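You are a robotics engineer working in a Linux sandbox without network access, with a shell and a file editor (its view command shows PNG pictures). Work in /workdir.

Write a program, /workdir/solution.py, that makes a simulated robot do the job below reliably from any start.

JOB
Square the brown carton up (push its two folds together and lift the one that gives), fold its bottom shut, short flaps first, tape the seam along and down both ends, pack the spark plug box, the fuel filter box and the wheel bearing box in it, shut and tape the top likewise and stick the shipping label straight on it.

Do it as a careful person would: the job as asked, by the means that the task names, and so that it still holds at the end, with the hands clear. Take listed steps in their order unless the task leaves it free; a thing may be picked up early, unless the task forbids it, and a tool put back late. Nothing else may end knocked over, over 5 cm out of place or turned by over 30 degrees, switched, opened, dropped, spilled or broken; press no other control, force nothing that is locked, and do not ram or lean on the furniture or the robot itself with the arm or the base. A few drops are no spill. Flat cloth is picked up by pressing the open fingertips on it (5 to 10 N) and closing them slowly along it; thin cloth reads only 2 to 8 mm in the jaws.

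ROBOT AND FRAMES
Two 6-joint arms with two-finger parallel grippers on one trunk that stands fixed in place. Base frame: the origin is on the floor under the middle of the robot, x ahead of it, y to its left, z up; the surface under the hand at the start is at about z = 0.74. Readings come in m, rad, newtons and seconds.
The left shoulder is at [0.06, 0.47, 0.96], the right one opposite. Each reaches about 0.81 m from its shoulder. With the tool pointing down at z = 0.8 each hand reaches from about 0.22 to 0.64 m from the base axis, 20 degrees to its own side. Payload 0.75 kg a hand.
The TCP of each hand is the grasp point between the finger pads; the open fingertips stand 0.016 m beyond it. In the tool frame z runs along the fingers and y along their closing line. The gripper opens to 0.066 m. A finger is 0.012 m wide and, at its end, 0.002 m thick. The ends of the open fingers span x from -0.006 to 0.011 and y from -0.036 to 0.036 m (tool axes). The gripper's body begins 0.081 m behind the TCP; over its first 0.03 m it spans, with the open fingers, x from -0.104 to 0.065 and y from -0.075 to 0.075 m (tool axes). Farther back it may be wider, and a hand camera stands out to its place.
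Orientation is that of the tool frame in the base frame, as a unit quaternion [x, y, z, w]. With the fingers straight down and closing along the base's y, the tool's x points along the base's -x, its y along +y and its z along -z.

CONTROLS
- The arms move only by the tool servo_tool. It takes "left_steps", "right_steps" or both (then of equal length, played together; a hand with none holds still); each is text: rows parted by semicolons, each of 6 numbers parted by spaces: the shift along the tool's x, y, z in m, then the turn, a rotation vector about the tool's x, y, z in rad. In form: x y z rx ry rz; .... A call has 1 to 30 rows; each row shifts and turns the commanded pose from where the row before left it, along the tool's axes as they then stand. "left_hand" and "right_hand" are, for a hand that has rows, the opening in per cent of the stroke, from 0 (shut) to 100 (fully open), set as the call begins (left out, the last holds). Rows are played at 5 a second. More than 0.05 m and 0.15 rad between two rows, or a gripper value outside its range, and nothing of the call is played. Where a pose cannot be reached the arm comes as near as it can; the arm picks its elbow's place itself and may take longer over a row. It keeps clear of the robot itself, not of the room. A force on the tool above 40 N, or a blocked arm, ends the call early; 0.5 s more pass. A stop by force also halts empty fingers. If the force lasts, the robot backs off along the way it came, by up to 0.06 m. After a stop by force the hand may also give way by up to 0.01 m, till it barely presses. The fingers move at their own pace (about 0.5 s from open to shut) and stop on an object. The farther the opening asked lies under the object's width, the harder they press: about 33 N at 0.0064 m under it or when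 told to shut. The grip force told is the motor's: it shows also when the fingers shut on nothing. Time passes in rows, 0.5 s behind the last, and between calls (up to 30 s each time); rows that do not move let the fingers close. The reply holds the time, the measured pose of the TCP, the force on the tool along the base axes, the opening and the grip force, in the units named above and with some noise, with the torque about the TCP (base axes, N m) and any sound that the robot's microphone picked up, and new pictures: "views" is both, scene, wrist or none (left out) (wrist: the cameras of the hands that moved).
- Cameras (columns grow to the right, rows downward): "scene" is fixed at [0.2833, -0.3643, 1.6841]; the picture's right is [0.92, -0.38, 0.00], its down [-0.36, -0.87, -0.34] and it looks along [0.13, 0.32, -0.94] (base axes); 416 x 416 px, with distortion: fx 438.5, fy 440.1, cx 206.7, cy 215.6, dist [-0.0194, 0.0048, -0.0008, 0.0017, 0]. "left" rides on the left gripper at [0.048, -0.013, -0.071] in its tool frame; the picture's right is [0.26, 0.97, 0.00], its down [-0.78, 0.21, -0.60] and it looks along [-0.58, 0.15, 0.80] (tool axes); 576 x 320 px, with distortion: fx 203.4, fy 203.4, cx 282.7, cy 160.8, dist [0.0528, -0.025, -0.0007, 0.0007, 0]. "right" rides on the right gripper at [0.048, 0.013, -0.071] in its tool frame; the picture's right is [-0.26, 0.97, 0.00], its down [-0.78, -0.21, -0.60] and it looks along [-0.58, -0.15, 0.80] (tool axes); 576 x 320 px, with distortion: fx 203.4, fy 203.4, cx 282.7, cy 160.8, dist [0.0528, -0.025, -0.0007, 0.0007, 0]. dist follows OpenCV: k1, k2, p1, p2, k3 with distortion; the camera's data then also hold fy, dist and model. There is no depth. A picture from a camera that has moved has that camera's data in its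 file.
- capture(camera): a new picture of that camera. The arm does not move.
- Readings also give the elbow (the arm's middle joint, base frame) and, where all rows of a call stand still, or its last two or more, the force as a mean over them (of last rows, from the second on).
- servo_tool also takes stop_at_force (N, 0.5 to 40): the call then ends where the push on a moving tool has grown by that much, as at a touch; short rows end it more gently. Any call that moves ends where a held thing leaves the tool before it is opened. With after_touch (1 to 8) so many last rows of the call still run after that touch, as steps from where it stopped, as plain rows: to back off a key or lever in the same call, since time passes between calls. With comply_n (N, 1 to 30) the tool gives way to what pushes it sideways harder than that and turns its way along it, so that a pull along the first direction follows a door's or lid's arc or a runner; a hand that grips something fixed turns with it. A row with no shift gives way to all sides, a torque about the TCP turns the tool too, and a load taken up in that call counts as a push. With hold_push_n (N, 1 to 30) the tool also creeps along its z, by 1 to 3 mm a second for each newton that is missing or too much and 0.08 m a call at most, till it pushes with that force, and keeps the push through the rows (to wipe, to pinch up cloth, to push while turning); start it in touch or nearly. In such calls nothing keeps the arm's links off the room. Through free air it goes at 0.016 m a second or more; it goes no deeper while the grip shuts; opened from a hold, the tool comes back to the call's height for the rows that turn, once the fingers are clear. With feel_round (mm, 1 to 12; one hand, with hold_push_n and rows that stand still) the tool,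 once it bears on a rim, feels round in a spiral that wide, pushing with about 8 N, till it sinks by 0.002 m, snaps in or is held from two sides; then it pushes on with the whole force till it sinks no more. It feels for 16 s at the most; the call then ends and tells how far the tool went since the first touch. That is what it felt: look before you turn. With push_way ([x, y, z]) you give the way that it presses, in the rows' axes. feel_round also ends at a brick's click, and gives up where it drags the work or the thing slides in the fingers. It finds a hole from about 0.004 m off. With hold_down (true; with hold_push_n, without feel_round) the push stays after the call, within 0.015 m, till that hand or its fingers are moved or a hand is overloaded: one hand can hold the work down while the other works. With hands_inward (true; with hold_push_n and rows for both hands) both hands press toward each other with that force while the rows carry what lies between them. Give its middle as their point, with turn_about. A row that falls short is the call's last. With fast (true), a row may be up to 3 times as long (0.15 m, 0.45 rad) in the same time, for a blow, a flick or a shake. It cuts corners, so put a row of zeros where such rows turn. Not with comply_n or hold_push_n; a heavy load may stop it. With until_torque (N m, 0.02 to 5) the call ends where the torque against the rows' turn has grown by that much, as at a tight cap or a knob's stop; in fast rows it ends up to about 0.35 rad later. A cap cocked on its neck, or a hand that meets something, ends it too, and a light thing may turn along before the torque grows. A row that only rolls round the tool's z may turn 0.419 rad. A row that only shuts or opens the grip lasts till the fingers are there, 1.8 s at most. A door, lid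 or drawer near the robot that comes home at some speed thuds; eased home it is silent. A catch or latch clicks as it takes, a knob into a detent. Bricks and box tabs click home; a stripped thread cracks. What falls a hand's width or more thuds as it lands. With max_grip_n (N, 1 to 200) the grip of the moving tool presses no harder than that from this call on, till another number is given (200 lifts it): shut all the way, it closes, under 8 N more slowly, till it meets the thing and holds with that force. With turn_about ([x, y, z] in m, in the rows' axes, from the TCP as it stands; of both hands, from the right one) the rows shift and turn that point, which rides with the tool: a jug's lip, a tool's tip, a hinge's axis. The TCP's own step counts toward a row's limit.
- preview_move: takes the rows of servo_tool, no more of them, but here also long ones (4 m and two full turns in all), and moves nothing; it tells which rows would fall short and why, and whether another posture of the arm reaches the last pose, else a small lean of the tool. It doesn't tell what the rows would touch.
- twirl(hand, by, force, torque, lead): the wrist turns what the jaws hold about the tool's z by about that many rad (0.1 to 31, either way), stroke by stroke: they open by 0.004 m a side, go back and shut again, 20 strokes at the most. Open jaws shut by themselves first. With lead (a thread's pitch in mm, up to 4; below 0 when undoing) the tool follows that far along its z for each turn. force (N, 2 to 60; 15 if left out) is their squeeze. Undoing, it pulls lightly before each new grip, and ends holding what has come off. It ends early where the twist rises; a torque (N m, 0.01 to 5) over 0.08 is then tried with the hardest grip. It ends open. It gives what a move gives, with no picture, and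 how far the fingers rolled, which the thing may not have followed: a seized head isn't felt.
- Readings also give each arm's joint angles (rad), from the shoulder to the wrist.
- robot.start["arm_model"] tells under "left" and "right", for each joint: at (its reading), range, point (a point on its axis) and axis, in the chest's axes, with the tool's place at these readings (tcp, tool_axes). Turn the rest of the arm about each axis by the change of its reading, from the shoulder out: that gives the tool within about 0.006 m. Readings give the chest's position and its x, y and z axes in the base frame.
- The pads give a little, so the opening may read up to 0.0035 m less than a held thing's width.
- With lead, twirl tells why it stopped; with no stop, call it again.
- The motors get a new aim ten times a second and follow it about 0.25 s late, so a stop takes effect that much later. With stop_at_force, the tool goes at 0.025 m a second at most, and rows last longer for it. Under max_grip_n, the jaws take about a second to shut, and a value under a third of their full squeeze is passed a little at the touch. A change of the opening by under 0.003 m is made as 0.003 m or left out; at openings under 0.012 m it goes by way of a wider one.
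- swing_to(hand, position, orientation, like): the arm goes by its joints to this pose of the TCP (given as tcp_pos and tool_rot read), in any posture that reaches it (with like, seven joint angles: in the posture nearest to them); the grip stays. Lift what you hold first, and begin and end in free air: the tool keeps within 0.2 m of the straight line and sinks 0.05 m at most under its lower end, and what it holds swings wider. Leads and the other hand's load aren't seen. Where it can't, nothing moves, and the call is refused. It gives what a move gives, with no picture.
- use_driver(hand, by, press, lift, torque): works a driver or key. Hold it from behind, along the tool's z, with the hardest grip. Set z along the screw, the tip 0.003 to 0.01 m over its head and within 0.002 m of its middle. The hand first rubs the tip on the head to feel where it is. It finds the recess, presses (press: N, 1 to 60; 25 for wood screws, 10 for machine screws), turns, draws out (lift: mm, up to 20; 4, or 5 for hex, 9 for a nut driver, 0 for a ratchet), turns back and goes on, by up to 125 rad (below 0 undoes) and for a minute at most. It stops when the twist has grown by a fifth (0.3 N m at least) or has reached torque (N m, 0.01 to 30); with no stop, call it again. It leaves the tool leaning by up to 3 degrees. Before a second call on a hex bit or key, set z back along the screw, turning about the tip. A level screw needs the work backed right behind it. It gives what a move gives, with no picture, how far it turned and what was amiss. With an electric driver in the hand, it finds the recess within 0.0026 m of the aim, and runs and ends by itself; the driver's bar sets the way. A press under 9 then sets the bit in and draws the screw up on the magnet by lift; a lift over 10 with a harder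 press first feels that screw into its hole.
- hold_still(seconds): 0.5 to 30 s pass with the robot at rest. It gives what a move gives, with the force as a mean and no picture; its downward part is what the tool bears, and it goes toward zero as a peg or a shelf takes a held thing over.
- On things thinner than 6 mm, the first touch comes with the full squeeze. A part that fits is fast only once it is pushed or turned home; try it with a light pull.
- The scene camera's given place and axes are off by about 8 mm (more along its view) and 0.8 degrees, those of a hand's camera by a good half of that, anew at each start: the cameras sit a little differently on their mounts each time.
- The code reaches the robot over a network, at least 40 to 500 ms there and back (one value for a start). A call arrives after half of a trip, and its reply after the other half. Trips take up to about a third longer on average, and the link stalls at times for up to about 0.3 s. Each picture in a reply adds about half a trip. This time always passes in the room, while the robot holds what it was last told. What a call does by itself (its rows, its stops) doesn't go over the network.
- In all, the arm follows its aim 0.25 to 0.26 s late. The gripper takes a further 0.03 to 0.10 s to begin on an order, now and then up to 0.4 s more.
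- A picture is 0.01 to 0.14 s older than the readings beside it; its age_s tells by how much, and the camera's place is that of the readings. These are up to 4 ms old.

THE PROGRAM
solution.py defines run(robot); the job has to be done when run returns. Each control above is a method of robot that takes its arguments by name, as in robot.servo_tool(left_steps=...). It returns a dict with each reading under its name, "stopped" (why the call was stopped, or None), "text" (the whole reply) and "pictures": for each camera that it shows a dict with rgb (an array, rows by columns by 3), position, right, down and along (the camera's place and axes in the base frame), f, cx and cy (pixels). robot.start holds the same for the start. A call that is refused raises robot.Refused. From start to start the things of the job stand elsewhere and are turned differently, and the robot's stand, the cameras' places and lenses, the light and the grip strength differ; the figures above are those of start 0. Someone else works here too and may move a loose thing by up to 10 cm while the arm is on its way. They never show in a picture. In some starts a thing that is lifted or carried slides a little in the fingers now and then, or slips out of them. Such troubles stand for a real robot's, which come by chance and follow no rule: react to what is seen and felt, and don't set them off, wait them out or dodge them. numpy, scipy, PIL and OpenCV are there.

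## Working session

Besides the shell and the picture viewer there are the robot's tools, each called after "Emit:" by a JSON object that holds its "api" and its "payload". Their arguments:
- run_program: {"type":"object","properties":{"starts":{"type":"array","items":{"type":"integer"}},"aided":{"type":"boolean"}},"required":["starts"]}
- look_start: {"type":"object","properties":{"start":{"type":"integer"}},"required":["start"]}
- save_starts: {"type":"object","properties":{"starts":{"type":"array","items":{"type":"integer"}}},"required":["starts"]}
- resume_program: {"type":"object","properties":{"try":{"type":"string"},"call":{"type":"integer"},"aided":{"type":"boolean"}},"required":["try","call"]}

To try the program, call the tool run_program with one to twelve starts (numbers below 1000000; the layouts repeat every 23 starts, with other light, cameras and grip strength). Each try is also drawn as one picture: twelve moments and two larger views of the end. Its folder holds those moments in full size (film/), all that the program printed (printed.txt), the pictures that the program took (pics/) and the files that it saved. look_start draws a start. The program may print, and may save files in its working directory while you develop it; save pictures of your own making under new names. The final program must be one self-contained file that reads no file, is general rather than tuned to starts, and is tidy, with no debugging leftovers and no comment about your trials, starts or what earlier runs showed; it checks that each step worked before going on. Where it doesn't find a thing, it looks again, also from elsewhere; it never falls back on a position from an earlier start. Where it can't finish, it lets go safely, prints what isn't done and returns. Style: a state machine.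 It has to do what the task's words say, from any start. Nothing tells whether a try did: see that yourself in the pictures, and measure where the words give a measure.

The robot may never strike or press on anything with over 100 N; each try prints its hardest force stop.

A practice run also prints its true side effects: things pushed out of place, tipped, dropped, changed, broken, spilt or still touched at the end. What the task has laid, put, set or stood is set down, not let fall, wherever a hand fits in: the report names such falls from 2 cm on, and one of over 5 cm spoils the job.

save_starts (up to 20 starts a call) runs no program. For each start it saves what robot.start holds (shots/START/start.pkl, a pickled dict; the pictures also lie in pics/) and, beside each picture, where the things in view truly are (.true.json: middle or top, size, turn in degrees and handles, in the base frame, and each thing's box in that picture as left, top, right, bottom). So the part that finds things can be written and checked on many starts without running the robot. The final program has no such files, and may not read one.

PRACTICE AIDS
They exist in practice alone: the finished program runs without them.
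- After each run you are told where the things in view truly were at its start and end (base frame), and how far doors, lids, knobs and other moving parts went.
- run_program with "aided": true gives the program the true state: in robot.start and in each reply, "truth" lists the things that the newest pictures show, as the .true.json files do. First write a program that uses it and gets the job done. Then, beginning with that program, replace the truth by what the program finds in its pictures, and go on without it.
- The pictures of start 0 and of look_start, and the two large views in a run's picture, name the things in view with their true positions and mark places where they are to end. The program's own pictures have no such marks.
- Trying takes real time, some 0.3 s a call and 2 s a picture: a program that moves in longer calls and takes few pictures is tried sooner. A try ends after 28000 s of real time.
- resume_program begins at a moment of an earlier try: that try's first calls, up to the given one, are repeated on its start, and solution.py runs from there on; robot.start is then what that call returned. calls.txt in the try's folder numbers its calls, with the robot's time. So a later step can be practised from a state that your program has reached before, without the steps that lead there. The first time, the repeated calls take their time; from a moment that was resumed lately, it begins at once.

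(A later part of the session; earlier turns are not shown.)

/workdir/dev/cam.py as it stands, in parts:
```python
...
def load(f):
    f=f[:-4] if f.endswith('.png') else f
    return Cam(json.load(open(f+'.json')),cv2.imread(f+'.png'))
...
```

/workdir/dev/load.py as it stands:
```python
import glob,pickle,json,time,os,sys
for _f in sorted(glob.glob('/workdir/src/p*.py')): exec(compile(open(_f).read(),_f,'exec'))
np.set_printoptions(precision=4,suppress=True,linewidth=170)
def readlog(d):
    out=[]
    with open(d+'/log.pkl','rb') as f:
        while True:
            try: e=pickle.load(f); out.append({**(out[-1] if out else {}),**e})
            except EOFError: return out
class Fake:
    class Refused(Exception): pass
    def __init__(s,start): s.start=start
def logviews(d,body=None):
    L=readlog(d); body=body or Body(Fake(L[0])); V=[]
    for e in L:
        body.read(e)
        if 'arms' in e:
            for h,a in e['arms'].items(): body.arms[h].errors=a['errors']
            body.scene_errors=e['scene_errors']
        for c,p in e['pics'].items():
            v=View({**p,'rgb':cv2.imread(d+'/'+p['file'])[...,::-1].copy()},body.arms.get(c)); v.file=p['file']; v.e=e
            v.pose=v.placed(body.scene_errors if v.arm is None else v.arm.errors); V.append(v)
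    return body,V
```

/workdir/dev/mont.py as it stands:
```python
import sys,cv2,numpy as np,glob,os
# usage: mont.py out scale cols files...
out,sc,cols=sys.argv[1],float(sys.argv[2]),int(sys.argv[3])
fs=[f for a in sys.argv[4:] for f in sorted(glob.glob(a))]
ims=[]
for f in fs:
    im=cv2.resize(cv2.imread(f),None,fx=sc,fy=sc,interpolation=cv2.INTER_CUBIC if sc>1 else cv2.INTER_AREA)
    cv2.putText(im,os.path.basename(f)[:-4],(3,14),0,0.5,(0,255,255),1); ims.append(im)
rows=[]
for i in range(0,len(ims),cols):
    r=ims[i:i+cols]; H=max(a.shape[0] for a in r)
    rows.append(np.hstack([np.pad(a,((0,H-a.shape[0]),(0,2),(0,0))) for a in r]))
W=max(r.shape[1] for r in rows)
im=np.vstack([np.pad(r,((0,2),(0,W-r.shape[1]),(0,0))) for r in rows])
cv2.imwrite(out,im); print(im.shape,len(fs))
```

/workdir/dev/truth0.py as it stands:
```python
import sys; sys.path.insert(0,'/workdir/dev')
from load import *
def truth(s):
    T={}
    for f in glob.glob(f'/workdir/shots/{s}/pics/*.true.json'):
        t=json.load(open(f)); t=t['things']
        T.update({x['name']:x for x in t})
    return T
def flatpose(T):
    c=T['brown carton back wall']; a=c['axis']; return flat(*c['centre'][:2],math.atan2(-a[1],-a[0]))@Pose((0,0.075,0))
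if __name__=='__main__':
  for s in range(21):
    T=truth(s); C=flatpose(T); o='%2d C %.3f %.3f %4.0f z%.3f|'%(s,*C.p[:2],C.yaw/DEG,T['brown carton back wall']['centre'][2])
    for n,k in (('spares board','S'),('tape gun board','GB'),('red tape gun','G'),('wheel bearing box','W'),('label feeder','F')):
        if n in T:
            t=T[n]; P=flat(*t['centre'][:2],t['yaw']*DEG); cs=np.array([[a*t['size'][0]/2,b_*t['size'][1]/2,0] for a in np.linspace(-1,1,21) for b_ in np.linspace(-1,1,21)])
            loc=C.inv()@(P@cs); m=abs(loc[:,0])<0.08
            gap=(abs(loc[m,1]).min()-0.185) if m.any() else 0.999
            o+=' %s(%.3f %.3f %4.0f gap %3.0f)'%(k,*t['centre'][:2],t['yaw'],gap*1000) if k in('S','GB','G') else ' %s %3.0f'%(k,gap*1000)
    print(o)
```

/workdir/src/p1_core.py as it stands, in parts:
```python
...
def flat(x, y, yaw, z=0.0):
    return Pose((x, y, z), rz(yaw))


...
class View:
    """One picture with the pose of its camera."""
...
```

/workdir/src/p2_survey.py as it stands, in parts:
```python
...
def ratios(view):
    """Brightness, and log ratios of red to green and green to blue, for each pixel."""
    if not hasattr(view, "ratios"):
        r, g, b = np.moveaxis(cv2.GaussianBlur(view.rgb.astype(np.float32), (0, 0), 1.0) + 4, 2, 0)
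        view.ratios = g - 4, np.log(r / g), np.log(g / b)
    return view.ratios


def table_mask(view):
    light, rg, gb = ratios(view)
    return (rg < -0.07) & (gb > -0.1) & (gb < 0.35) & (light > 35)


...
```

View /workdir/start0/pics/000_scene.png

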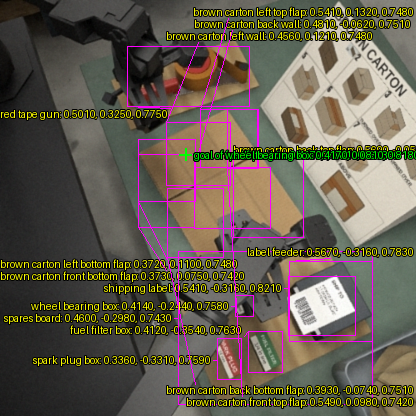

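View /workdir/runs/076_start20/film.png

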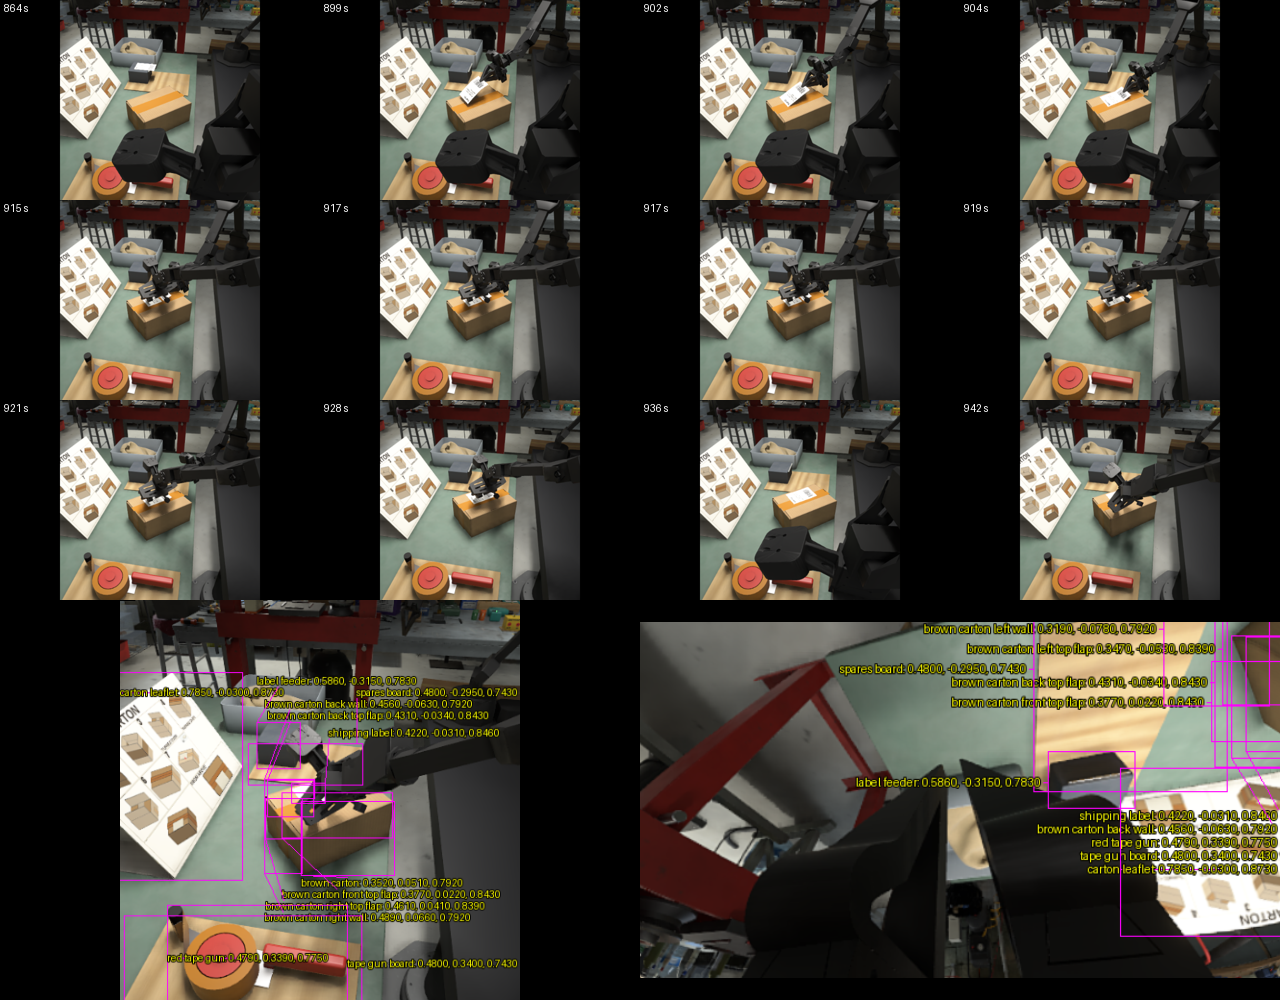

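```bash
cd /workdir && cat dev/t32.py; python3 dev/truth0.py | cut -c1-170; python3 - <<'E'
import sys; sys.path.insert(0,'/workdir/dev')
from truth0 import *
for s in range(23):
    T=truth(s); o='%2d'%s
    if 'spares board' not in T: print(s,'-',list(T)[:3]); continue
    t=T['spares board']; S=flat(*t['centre'][:2],(t['yaw']+90)*DEG)
    for n in ('spark plug box','fuel filter box','wheel bearing box','label feeder','shipping label'):
        if n in T: p=S.inv()@vec(*T[n]['centre']); o+=' %s(%.3f %.3f %d)'%(n[:4],p[0],p[1],T[n]['yaw']-t['yaw'])
    if 'carton leaflet' in T: o+=' leaf %s %d'%(T['carton leaflet']['centre'][:2],T['carton leaflet']['yaw'])
    if s<10 or s>19: print(o)
print(set(n for s in range(23) for n in truth(s) if 'carton ' not in n))
print(truth(20).get('carton leaflet'))
E
```

```text
from truth0 import *
rows={}
for s in range(23):
    st=pickle.load(open(f'/workdir/shots/{s}/start.pkl','rb')); T=truth(s)
    for c,p in st['pictures'].items():
        v=View(p); l,rg,gb=ratios(v); vis={t['name'] for t in json.load(open(f'/workdir/shots/{s}/pics/000_{c}.true.json'))['things']}
        m=table_mask(v); 
        if m.sum()>2000: rows.setdefault('table',[]).append([np.median(a[m]) for a in (l,rg,gb)])
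        for n in ('spark plug box','fuel filter box','wheel bearing box','shipping label','brown carton back wall','spares board','label feeder'):
            if n not in vis: continue
            t=T[n]; F=flat(*t['centre'][:2],t['yaw']*DEG,t.get('foot_top_z',[0,t['centre'][2]])[1]); sz=t.get('size',[.2,.09,0])
            P=F@np.array([(a*sz[0]*.4,b*sz[1]*.4,0) for a in np.linspace(-1,1,7) for b in np.linspace(-1,1,7)]); uv=v.project(P)
            if (uv<3).any() or (uv>np.array(l.shape[::-1])-3).any(): continue
            rows.setdefault(n,[]).append([np.median(pick(a,uv)) for a in (l,rg,gb)])
for n,r in rows.items():
    r=np.array(r); print(n,len(r),*[np.percentile(r[:,i],[0,10,50,90,100]).round(2) for i in range(3)])
print({n:(t['size'],t.get('foot_top_z')) for n,t in truth(20).items() if 'box' in n or 'label' in n or 'board' in n})
for s in range(21):
    T=truth(s)
    if 'spares board' in T:
        t=T['spares board']; S=flat(*t['centre'][:2],(t['yaw']+90)*DEG).inv()
        print(s,*[((S@vec(*T[n]['centre']))[:2].round(3),round(T[n]['yaw']-t['yaw']),T[n]['size'][:2]) if n in T else '-' for n in ('spark plug box','wheel bearing box','label feeder')]) if s%4==0 else 0
 0 C 0.471 0.012    7 z0.751| S(0.460 -0.298  -89 gap   8) G(0.501 0.325    0 gap  57) W  39 F  87
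 1 C 0.386 -0.009   -3 z0.751| S(0.408 -0.322  -91 gap  15) W  49
 2 C 0.463 0.044   -2 z0.751| S(0.491 -0.282  -91 gap  29) G(0.551 0.339    1 gap  42) W  61 F 999
 3 C 0.397 0.008   12 z0.751| S(0.417 -0.334  -95 gap  33) W  64 F 129
 4 C 0.434 0.024   22 z0.751| S(0.423 -0.320  -88 gap  38) G(0.407 0.333    2 gap  52) W 999 F 110
 5 C 0.427 0.009    2 z0.751| S(0.463 -0.294  -88 gap   9) G(0.536 0.320    3 gap  57) W  40 F  79
 6 C 0.448 0.027  -16 z0.751| S(0.489 -0.274  -89 gap  -7) G(0.485 0.375    5 gap  90) W  24 F 999
 7 C 0.473 0.024    6 z0.751| S(0.463 -0.275  -88 gap  -2) G(0.590 0.318    0 gap  41) W  29 F  74
 8 C 0.441 0.002   -7 z0.751| S(0.387 -0.370 -176 gap  -2) W 109 F 229
 9 C 0.481 0.013   -6 z0.752| S(0.463 -0.279  -88 gap -12) G(0.533 0.348   -7 gap  91) W  32 F  58
10 C 0.457 -0.003   15 z0.751| S(0.490 -0.336  -92 gap  25) GB(0.492 0.308  -89 gap  32) G(0.491 0.308    1 gap  53) W  56
11 C 0.413 0.042    7 z0.751| S(0.428 -0.268  -86 gap  12) W  44 F  87
12 C 0.419 0.038    6 z0.751| S(0.410 -0.281  -88 gap  19) W  50 F  95
13 C 0.427 0.019   -5 z0.751| S(0.476 -0.281  -92 gap   0) W  31 F 999
14 C 0.458 0.012   -6 z0.751| S(0.472 -0.294  -92 gap   6) W  41 F 999
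15 C 0.484 0.002    1 z0.752| S(0.484 -0.276  -86 gap -21) W  15 F  49
16 C 0.486 0.025   -2 z0.751| S(0.485 -0.272  -90 gap  -1) W  34 F  68
17 C 0.443 0.026    5 z0.751| S(0.481 -0.289  -88 gap  17) W  49 F  94
18 C 0.389 0.031  -12 z0.751| S(0.418 -0.285  -88 gap  11) W  47 F 999
19 C 0.397 0.032    5 z0.751| W  46 F  96
20 C 0.465 0.030    0 z0.751| S(0.480 -0.295  -90 gap  30) W  61 F 100
 0 spar(-0.125 -0.031 0) fuel(-0.049 -0.055 0) whee(-0.045 0.055 0) labe(0.107 -0.020 0) ship(0.081 -0.019 0)
 1 spar(-0.124 -0.031 0) fuel(-0.050 -0.055 0) whee(-0.046 0.054 0) ship(0.080 -0.020 0)
 2 spar(-0.125 -0.029 0) fuel(-0.050 -0.055 0) whee(-0.045 0.055 0) labe(0.106 -0.019 0) ship(0.080 -0.020 0)
 3 spar(-0.125 -0.031 0) fuel(-0.049 -0.056 0) whee(-0.045 0.054 0) labe(0.106 -0.020 0) ship(0.080 -0.020 0)
 4 spar(-0.125 -0.030 0) fuel(-0.051 -0.055 0) whee(-0.045 0.055 0) labe(0.105 -0.021 0) ship(0.079 -0.021 0)
 5 spar(-0.125 -0.030 0) fuel(-0.050 -0.055 0) whee(-0.045 0.055 0) labe(0.106 -0.021 0) ship(0.080 -0.021 0)
 6 spar(-0.126 -0.030 0) fuel(-0.050 -0.055 0) whee(-0.046 0.055 0) labe(0.106 -0.019 0) ship(0.080 -0.019 0)
 7 spar(-0.125 -0.031 0) fuel(-0.050 -0.055 0) whee(-0.045 0.055 0) labe(0.106 -0.020 0) ship(0.080 -0.020 0)
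 8 spar(-0.125 -0.029 0) fuel(-0.050 -0.055 0) whee(-0.044 0.055 0) labe(0.106 -0.020 0) ship(0.080 -0.021 0)
 9 spar(-0.125 -0.030 0) fuel(-0.051 -0.055 0) whee(-0.045 0.055 0) labe(0.105 -0.021 0) ship(0.079 -0.020 0)
19 - ['spark plug box', 'brown carton inside', 'fuel filter box']
20 spar(-0.125 -0.030 0) fuel(-0.050 -0.055 0) whee(-0.045 0.055 0) labe(0.106 -0.020 0) ship(0.080 -0.020 0)
21 spar(-0.125 -0.030 0) fuel(-0.050 -0.055 0) whee(-0.045 0.055 0) labe(0.106 -0.020 0) ship(0.080 -0.020 0)
22 spar(-0.125 -0.030 0) fuel(-0.050 -0.055 0) whee(-0.045 0.055 0) labe(0.106 -0.020 0) ship(0.080 -0.020 0)
{'label feeder', 'shipping label', 'spares board', 'tape gun board', 'brown carton', 'spark plug box', 'red tape gun', 'wheel bearing box', 'fuel filter box'}
None
```

```bash
cd /workdir/dev && sed -i "s/t\['yaw'\]\*DEG,t.get/t.get('yaw',90)*DEG,t.get/" t32.py && sed -i '/^for s in range(21)/,$d' t32.py && python3 t32.py; cd .. && python3 dev/mont.py v/a.png 0.7 4 'runs/007_start21/p00*.png'; ls runs/007_start21
```

```text
table 69 [ 84.46 100.87 117.88 135.72 158.79] [-0.21 -0.19 -0.15 -0.11 -0.09] [-0.02  0.03  0.07  0.12  0.17]
spark plug box 33 [ 25.8   86.16 103.93 132.86 159.56] [-0.01  0.1   0.27  0.42  0.44] [-0.05 -0.01  0.06  0.26  0.3 ]
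fuel filter box 46 [ 30.43  92.83 137.78 168.   187.23] [-0.36 -0.27 -0.17  0.02  0.1 ] [-0.03  0.09  0.21  0.29  0.36]
wheel bearing box 57 [ 40.95  97.67 135.95 169.01 197.2 ] [-0.26 -0.2  -0.08  0.12  0.16] [-0.35 -0.27 -0.15  0.25  0.3 ]
shipping label 50 [ 11.65  86.77 230.89 252.6  254.11] [-0.04 -0.03 -0.    0.02  0.07] [-0.06 -0.03 -0.    0.02  0.11]
brown carton back wall 57 [ 22.1  112.35 150.57 184.4  220.2 ] [-0.01  0.09  0.16  0.21  0.24] [0.01 0.15 0.27 0.33 0.39]
spares board 32 [ 28.18  95.66 120.86 163.05 171.67] [-0.01  0.01  0.13  0.18  0.19] [-0.01  0.03  0.24  0.3   0.34]
label feeder 44 [ 11.48  78.48 184.44 222.46 235.6 ] [-0.11 -0.04 -0.01  0.01  0.05] [-0.07 -0.04 -0.    0.01  0.05]
{'spark plug box': ([0.088, 0.026, 0.026], [0.746, 0.772]), 'fuel filter box': ([0.07, 0.036, 0.034], [0.746, 0.78]), 'wheel bearing box': ([0.048, 0.048, 0.024], [0.746, 0.77]), 'shipping label': ([0.076, 0.114, 0.0], [0.82, 0.822]), 'spares board': ([0.22, 0.35, 0.006], [0.74, 0.746]), 'label feeder': ([0.12, 0.118, 0.075], [0.746, 0.821])}
(1716, 1620, 3) 27
cal.pkl
calls.txt
film
film.png
log.pkl
log.txt
p0000_left.png
p0000_right.png
p0000_scene.png
p0003_scene.png
p0006_left.png
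p0007_right.png
p0010_left.png
p0011_right.png
p0014_left.png
p0015_right.png
p0018_left.png
p0019_right.png
p0022_left.png
p0023_right.png
p0026_left.png
p0027_right.png
p0030_left.png
p0031_right.png
p0034_left.png
p0035_right.png
p0038_left.png
p0039_right.png
p0042_left.png
p0043_right.png
p0051_scene.png
p0054_scene.png
p0057_scene.png
pics
printed.txt
solution.py
```

View /workdir/v/a.png

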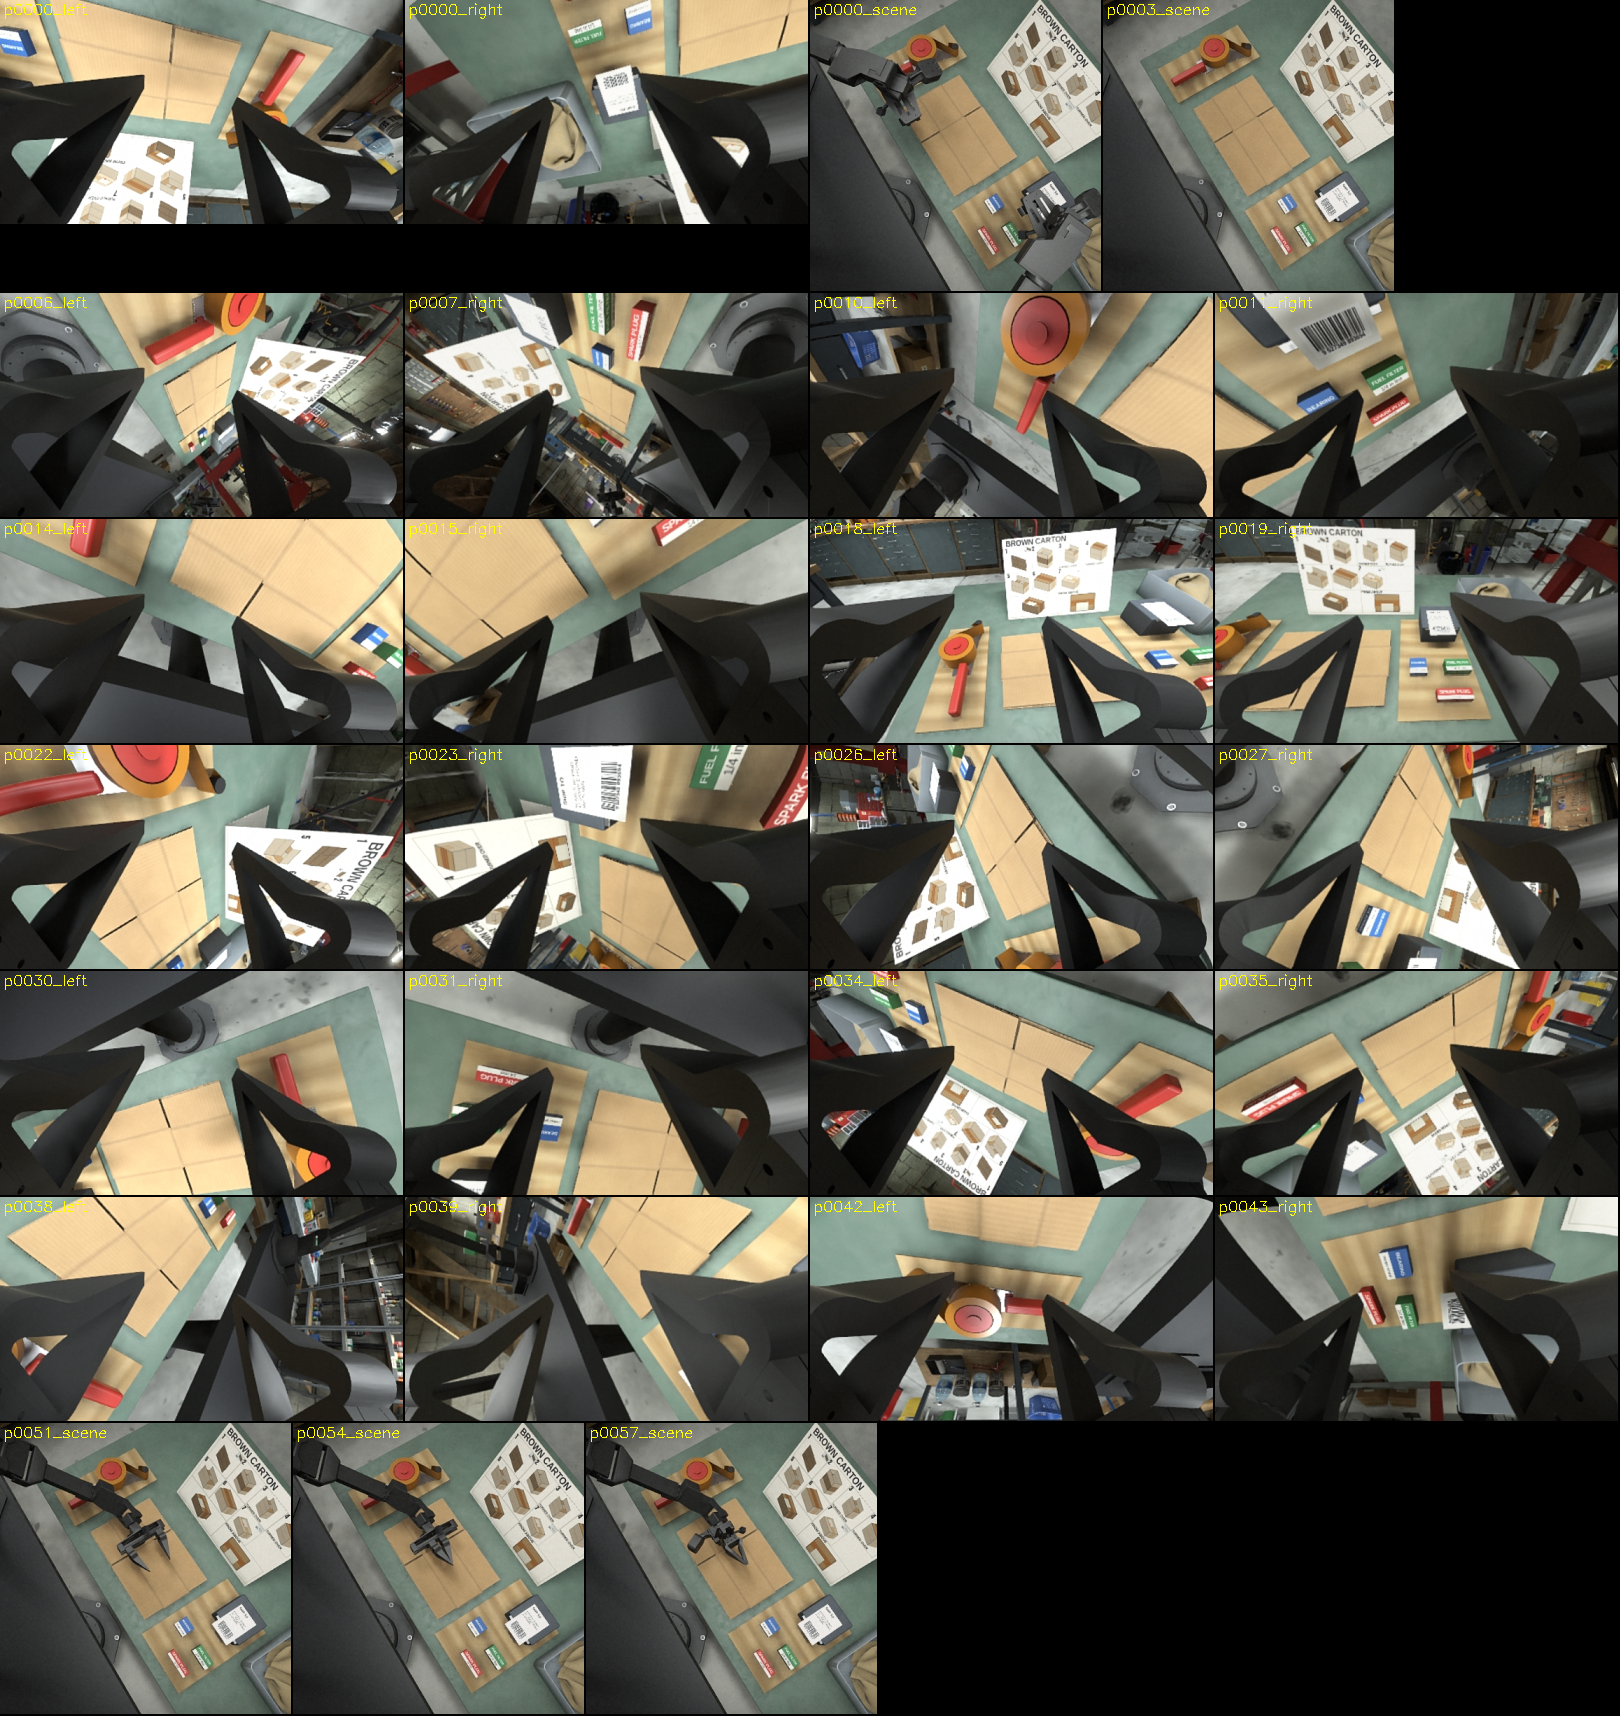

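```bash
cd /workdir && cat > dev/t33.py <<'E'
from truth0 import *
def classes(v):
    l,rg,gb=ratios(v); c=np.zeros(l.shape,np.uint8)
    gray=(abs(rg)<0.09)&(abs(gb)<0.14)
    c[gray&(l>=110)]=7
    c[table_mask(v)]=1
    c[(rg>0.03)&(rg<0.5)&(gb>0.15)&(gb<0.75)&(l>35)]=2
    c[(rg>0.5)&(rg>gb+0.25)]=3
    c[(rg<-0.38)&(gb>0.2)]=4
    c[(gb<-0.3)&(rg<-0.2)]=5
    c[(gb>=0.75)&(rg>0.15)&(rg<gb+0.25)]=6
    return c
PAL=np.array([(0,0,0),(90,130,120),(200,160,100),(255,0,0),(0,255,0),(0,0,255),(255,120,0),(255,255,255)],np.uint8)
rows=[]
for s in range(23):
    st=pickle.load(open(f'/workdir/shots/{s}/start.pkl','rb'))
    for c,p in st['pictures'].items():
        v=View(p); l,rg,gb=ratios(v); m=table_mask(v)
        if c!='left': rows.append((np.median(l[m]),np.median(rg[m]),np.median(gb[m]),s,c,v))
sel=[]
for c in ('scene','right'):
    R=[r for r in rows if r[4]==c]
    for k in range(3): sel+= [min(R,key=lambda r:r[k]),max(R,key=lambda r:r[k])]
ims=[cv2.resize(np.vstack([r[5].rgb,PAL[classes(r[5])]]),None,fx=0.62,fy=0.62,interpolation=cv2.INTER_AREA) for r in sel]
a=np.hstack(ims[:6]); b=np.vstack([np.hstack(ims[6:9]),np.hstack(ims[9:])]); b=np.pad(b,((0,0),(0,a.shape[1]-b.shape[1]),(0,0)))
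cv2.imwrite('/workdir/v/a.png',np.vstack([a,b])[...,::-1]); print([r[3:5] for r in sel])
E
cd dev && python3 t33.py
```

```text
[(22, 'scene'), (5, 'scene'), (2, 'scene'), (13, 'scene'), (6, 'scene'), (10, 'scene'), (22, 'right'), (20, 'right'), (22, 'right'), (13, 'right'), (17, 'right'), (10, 'right')]
```

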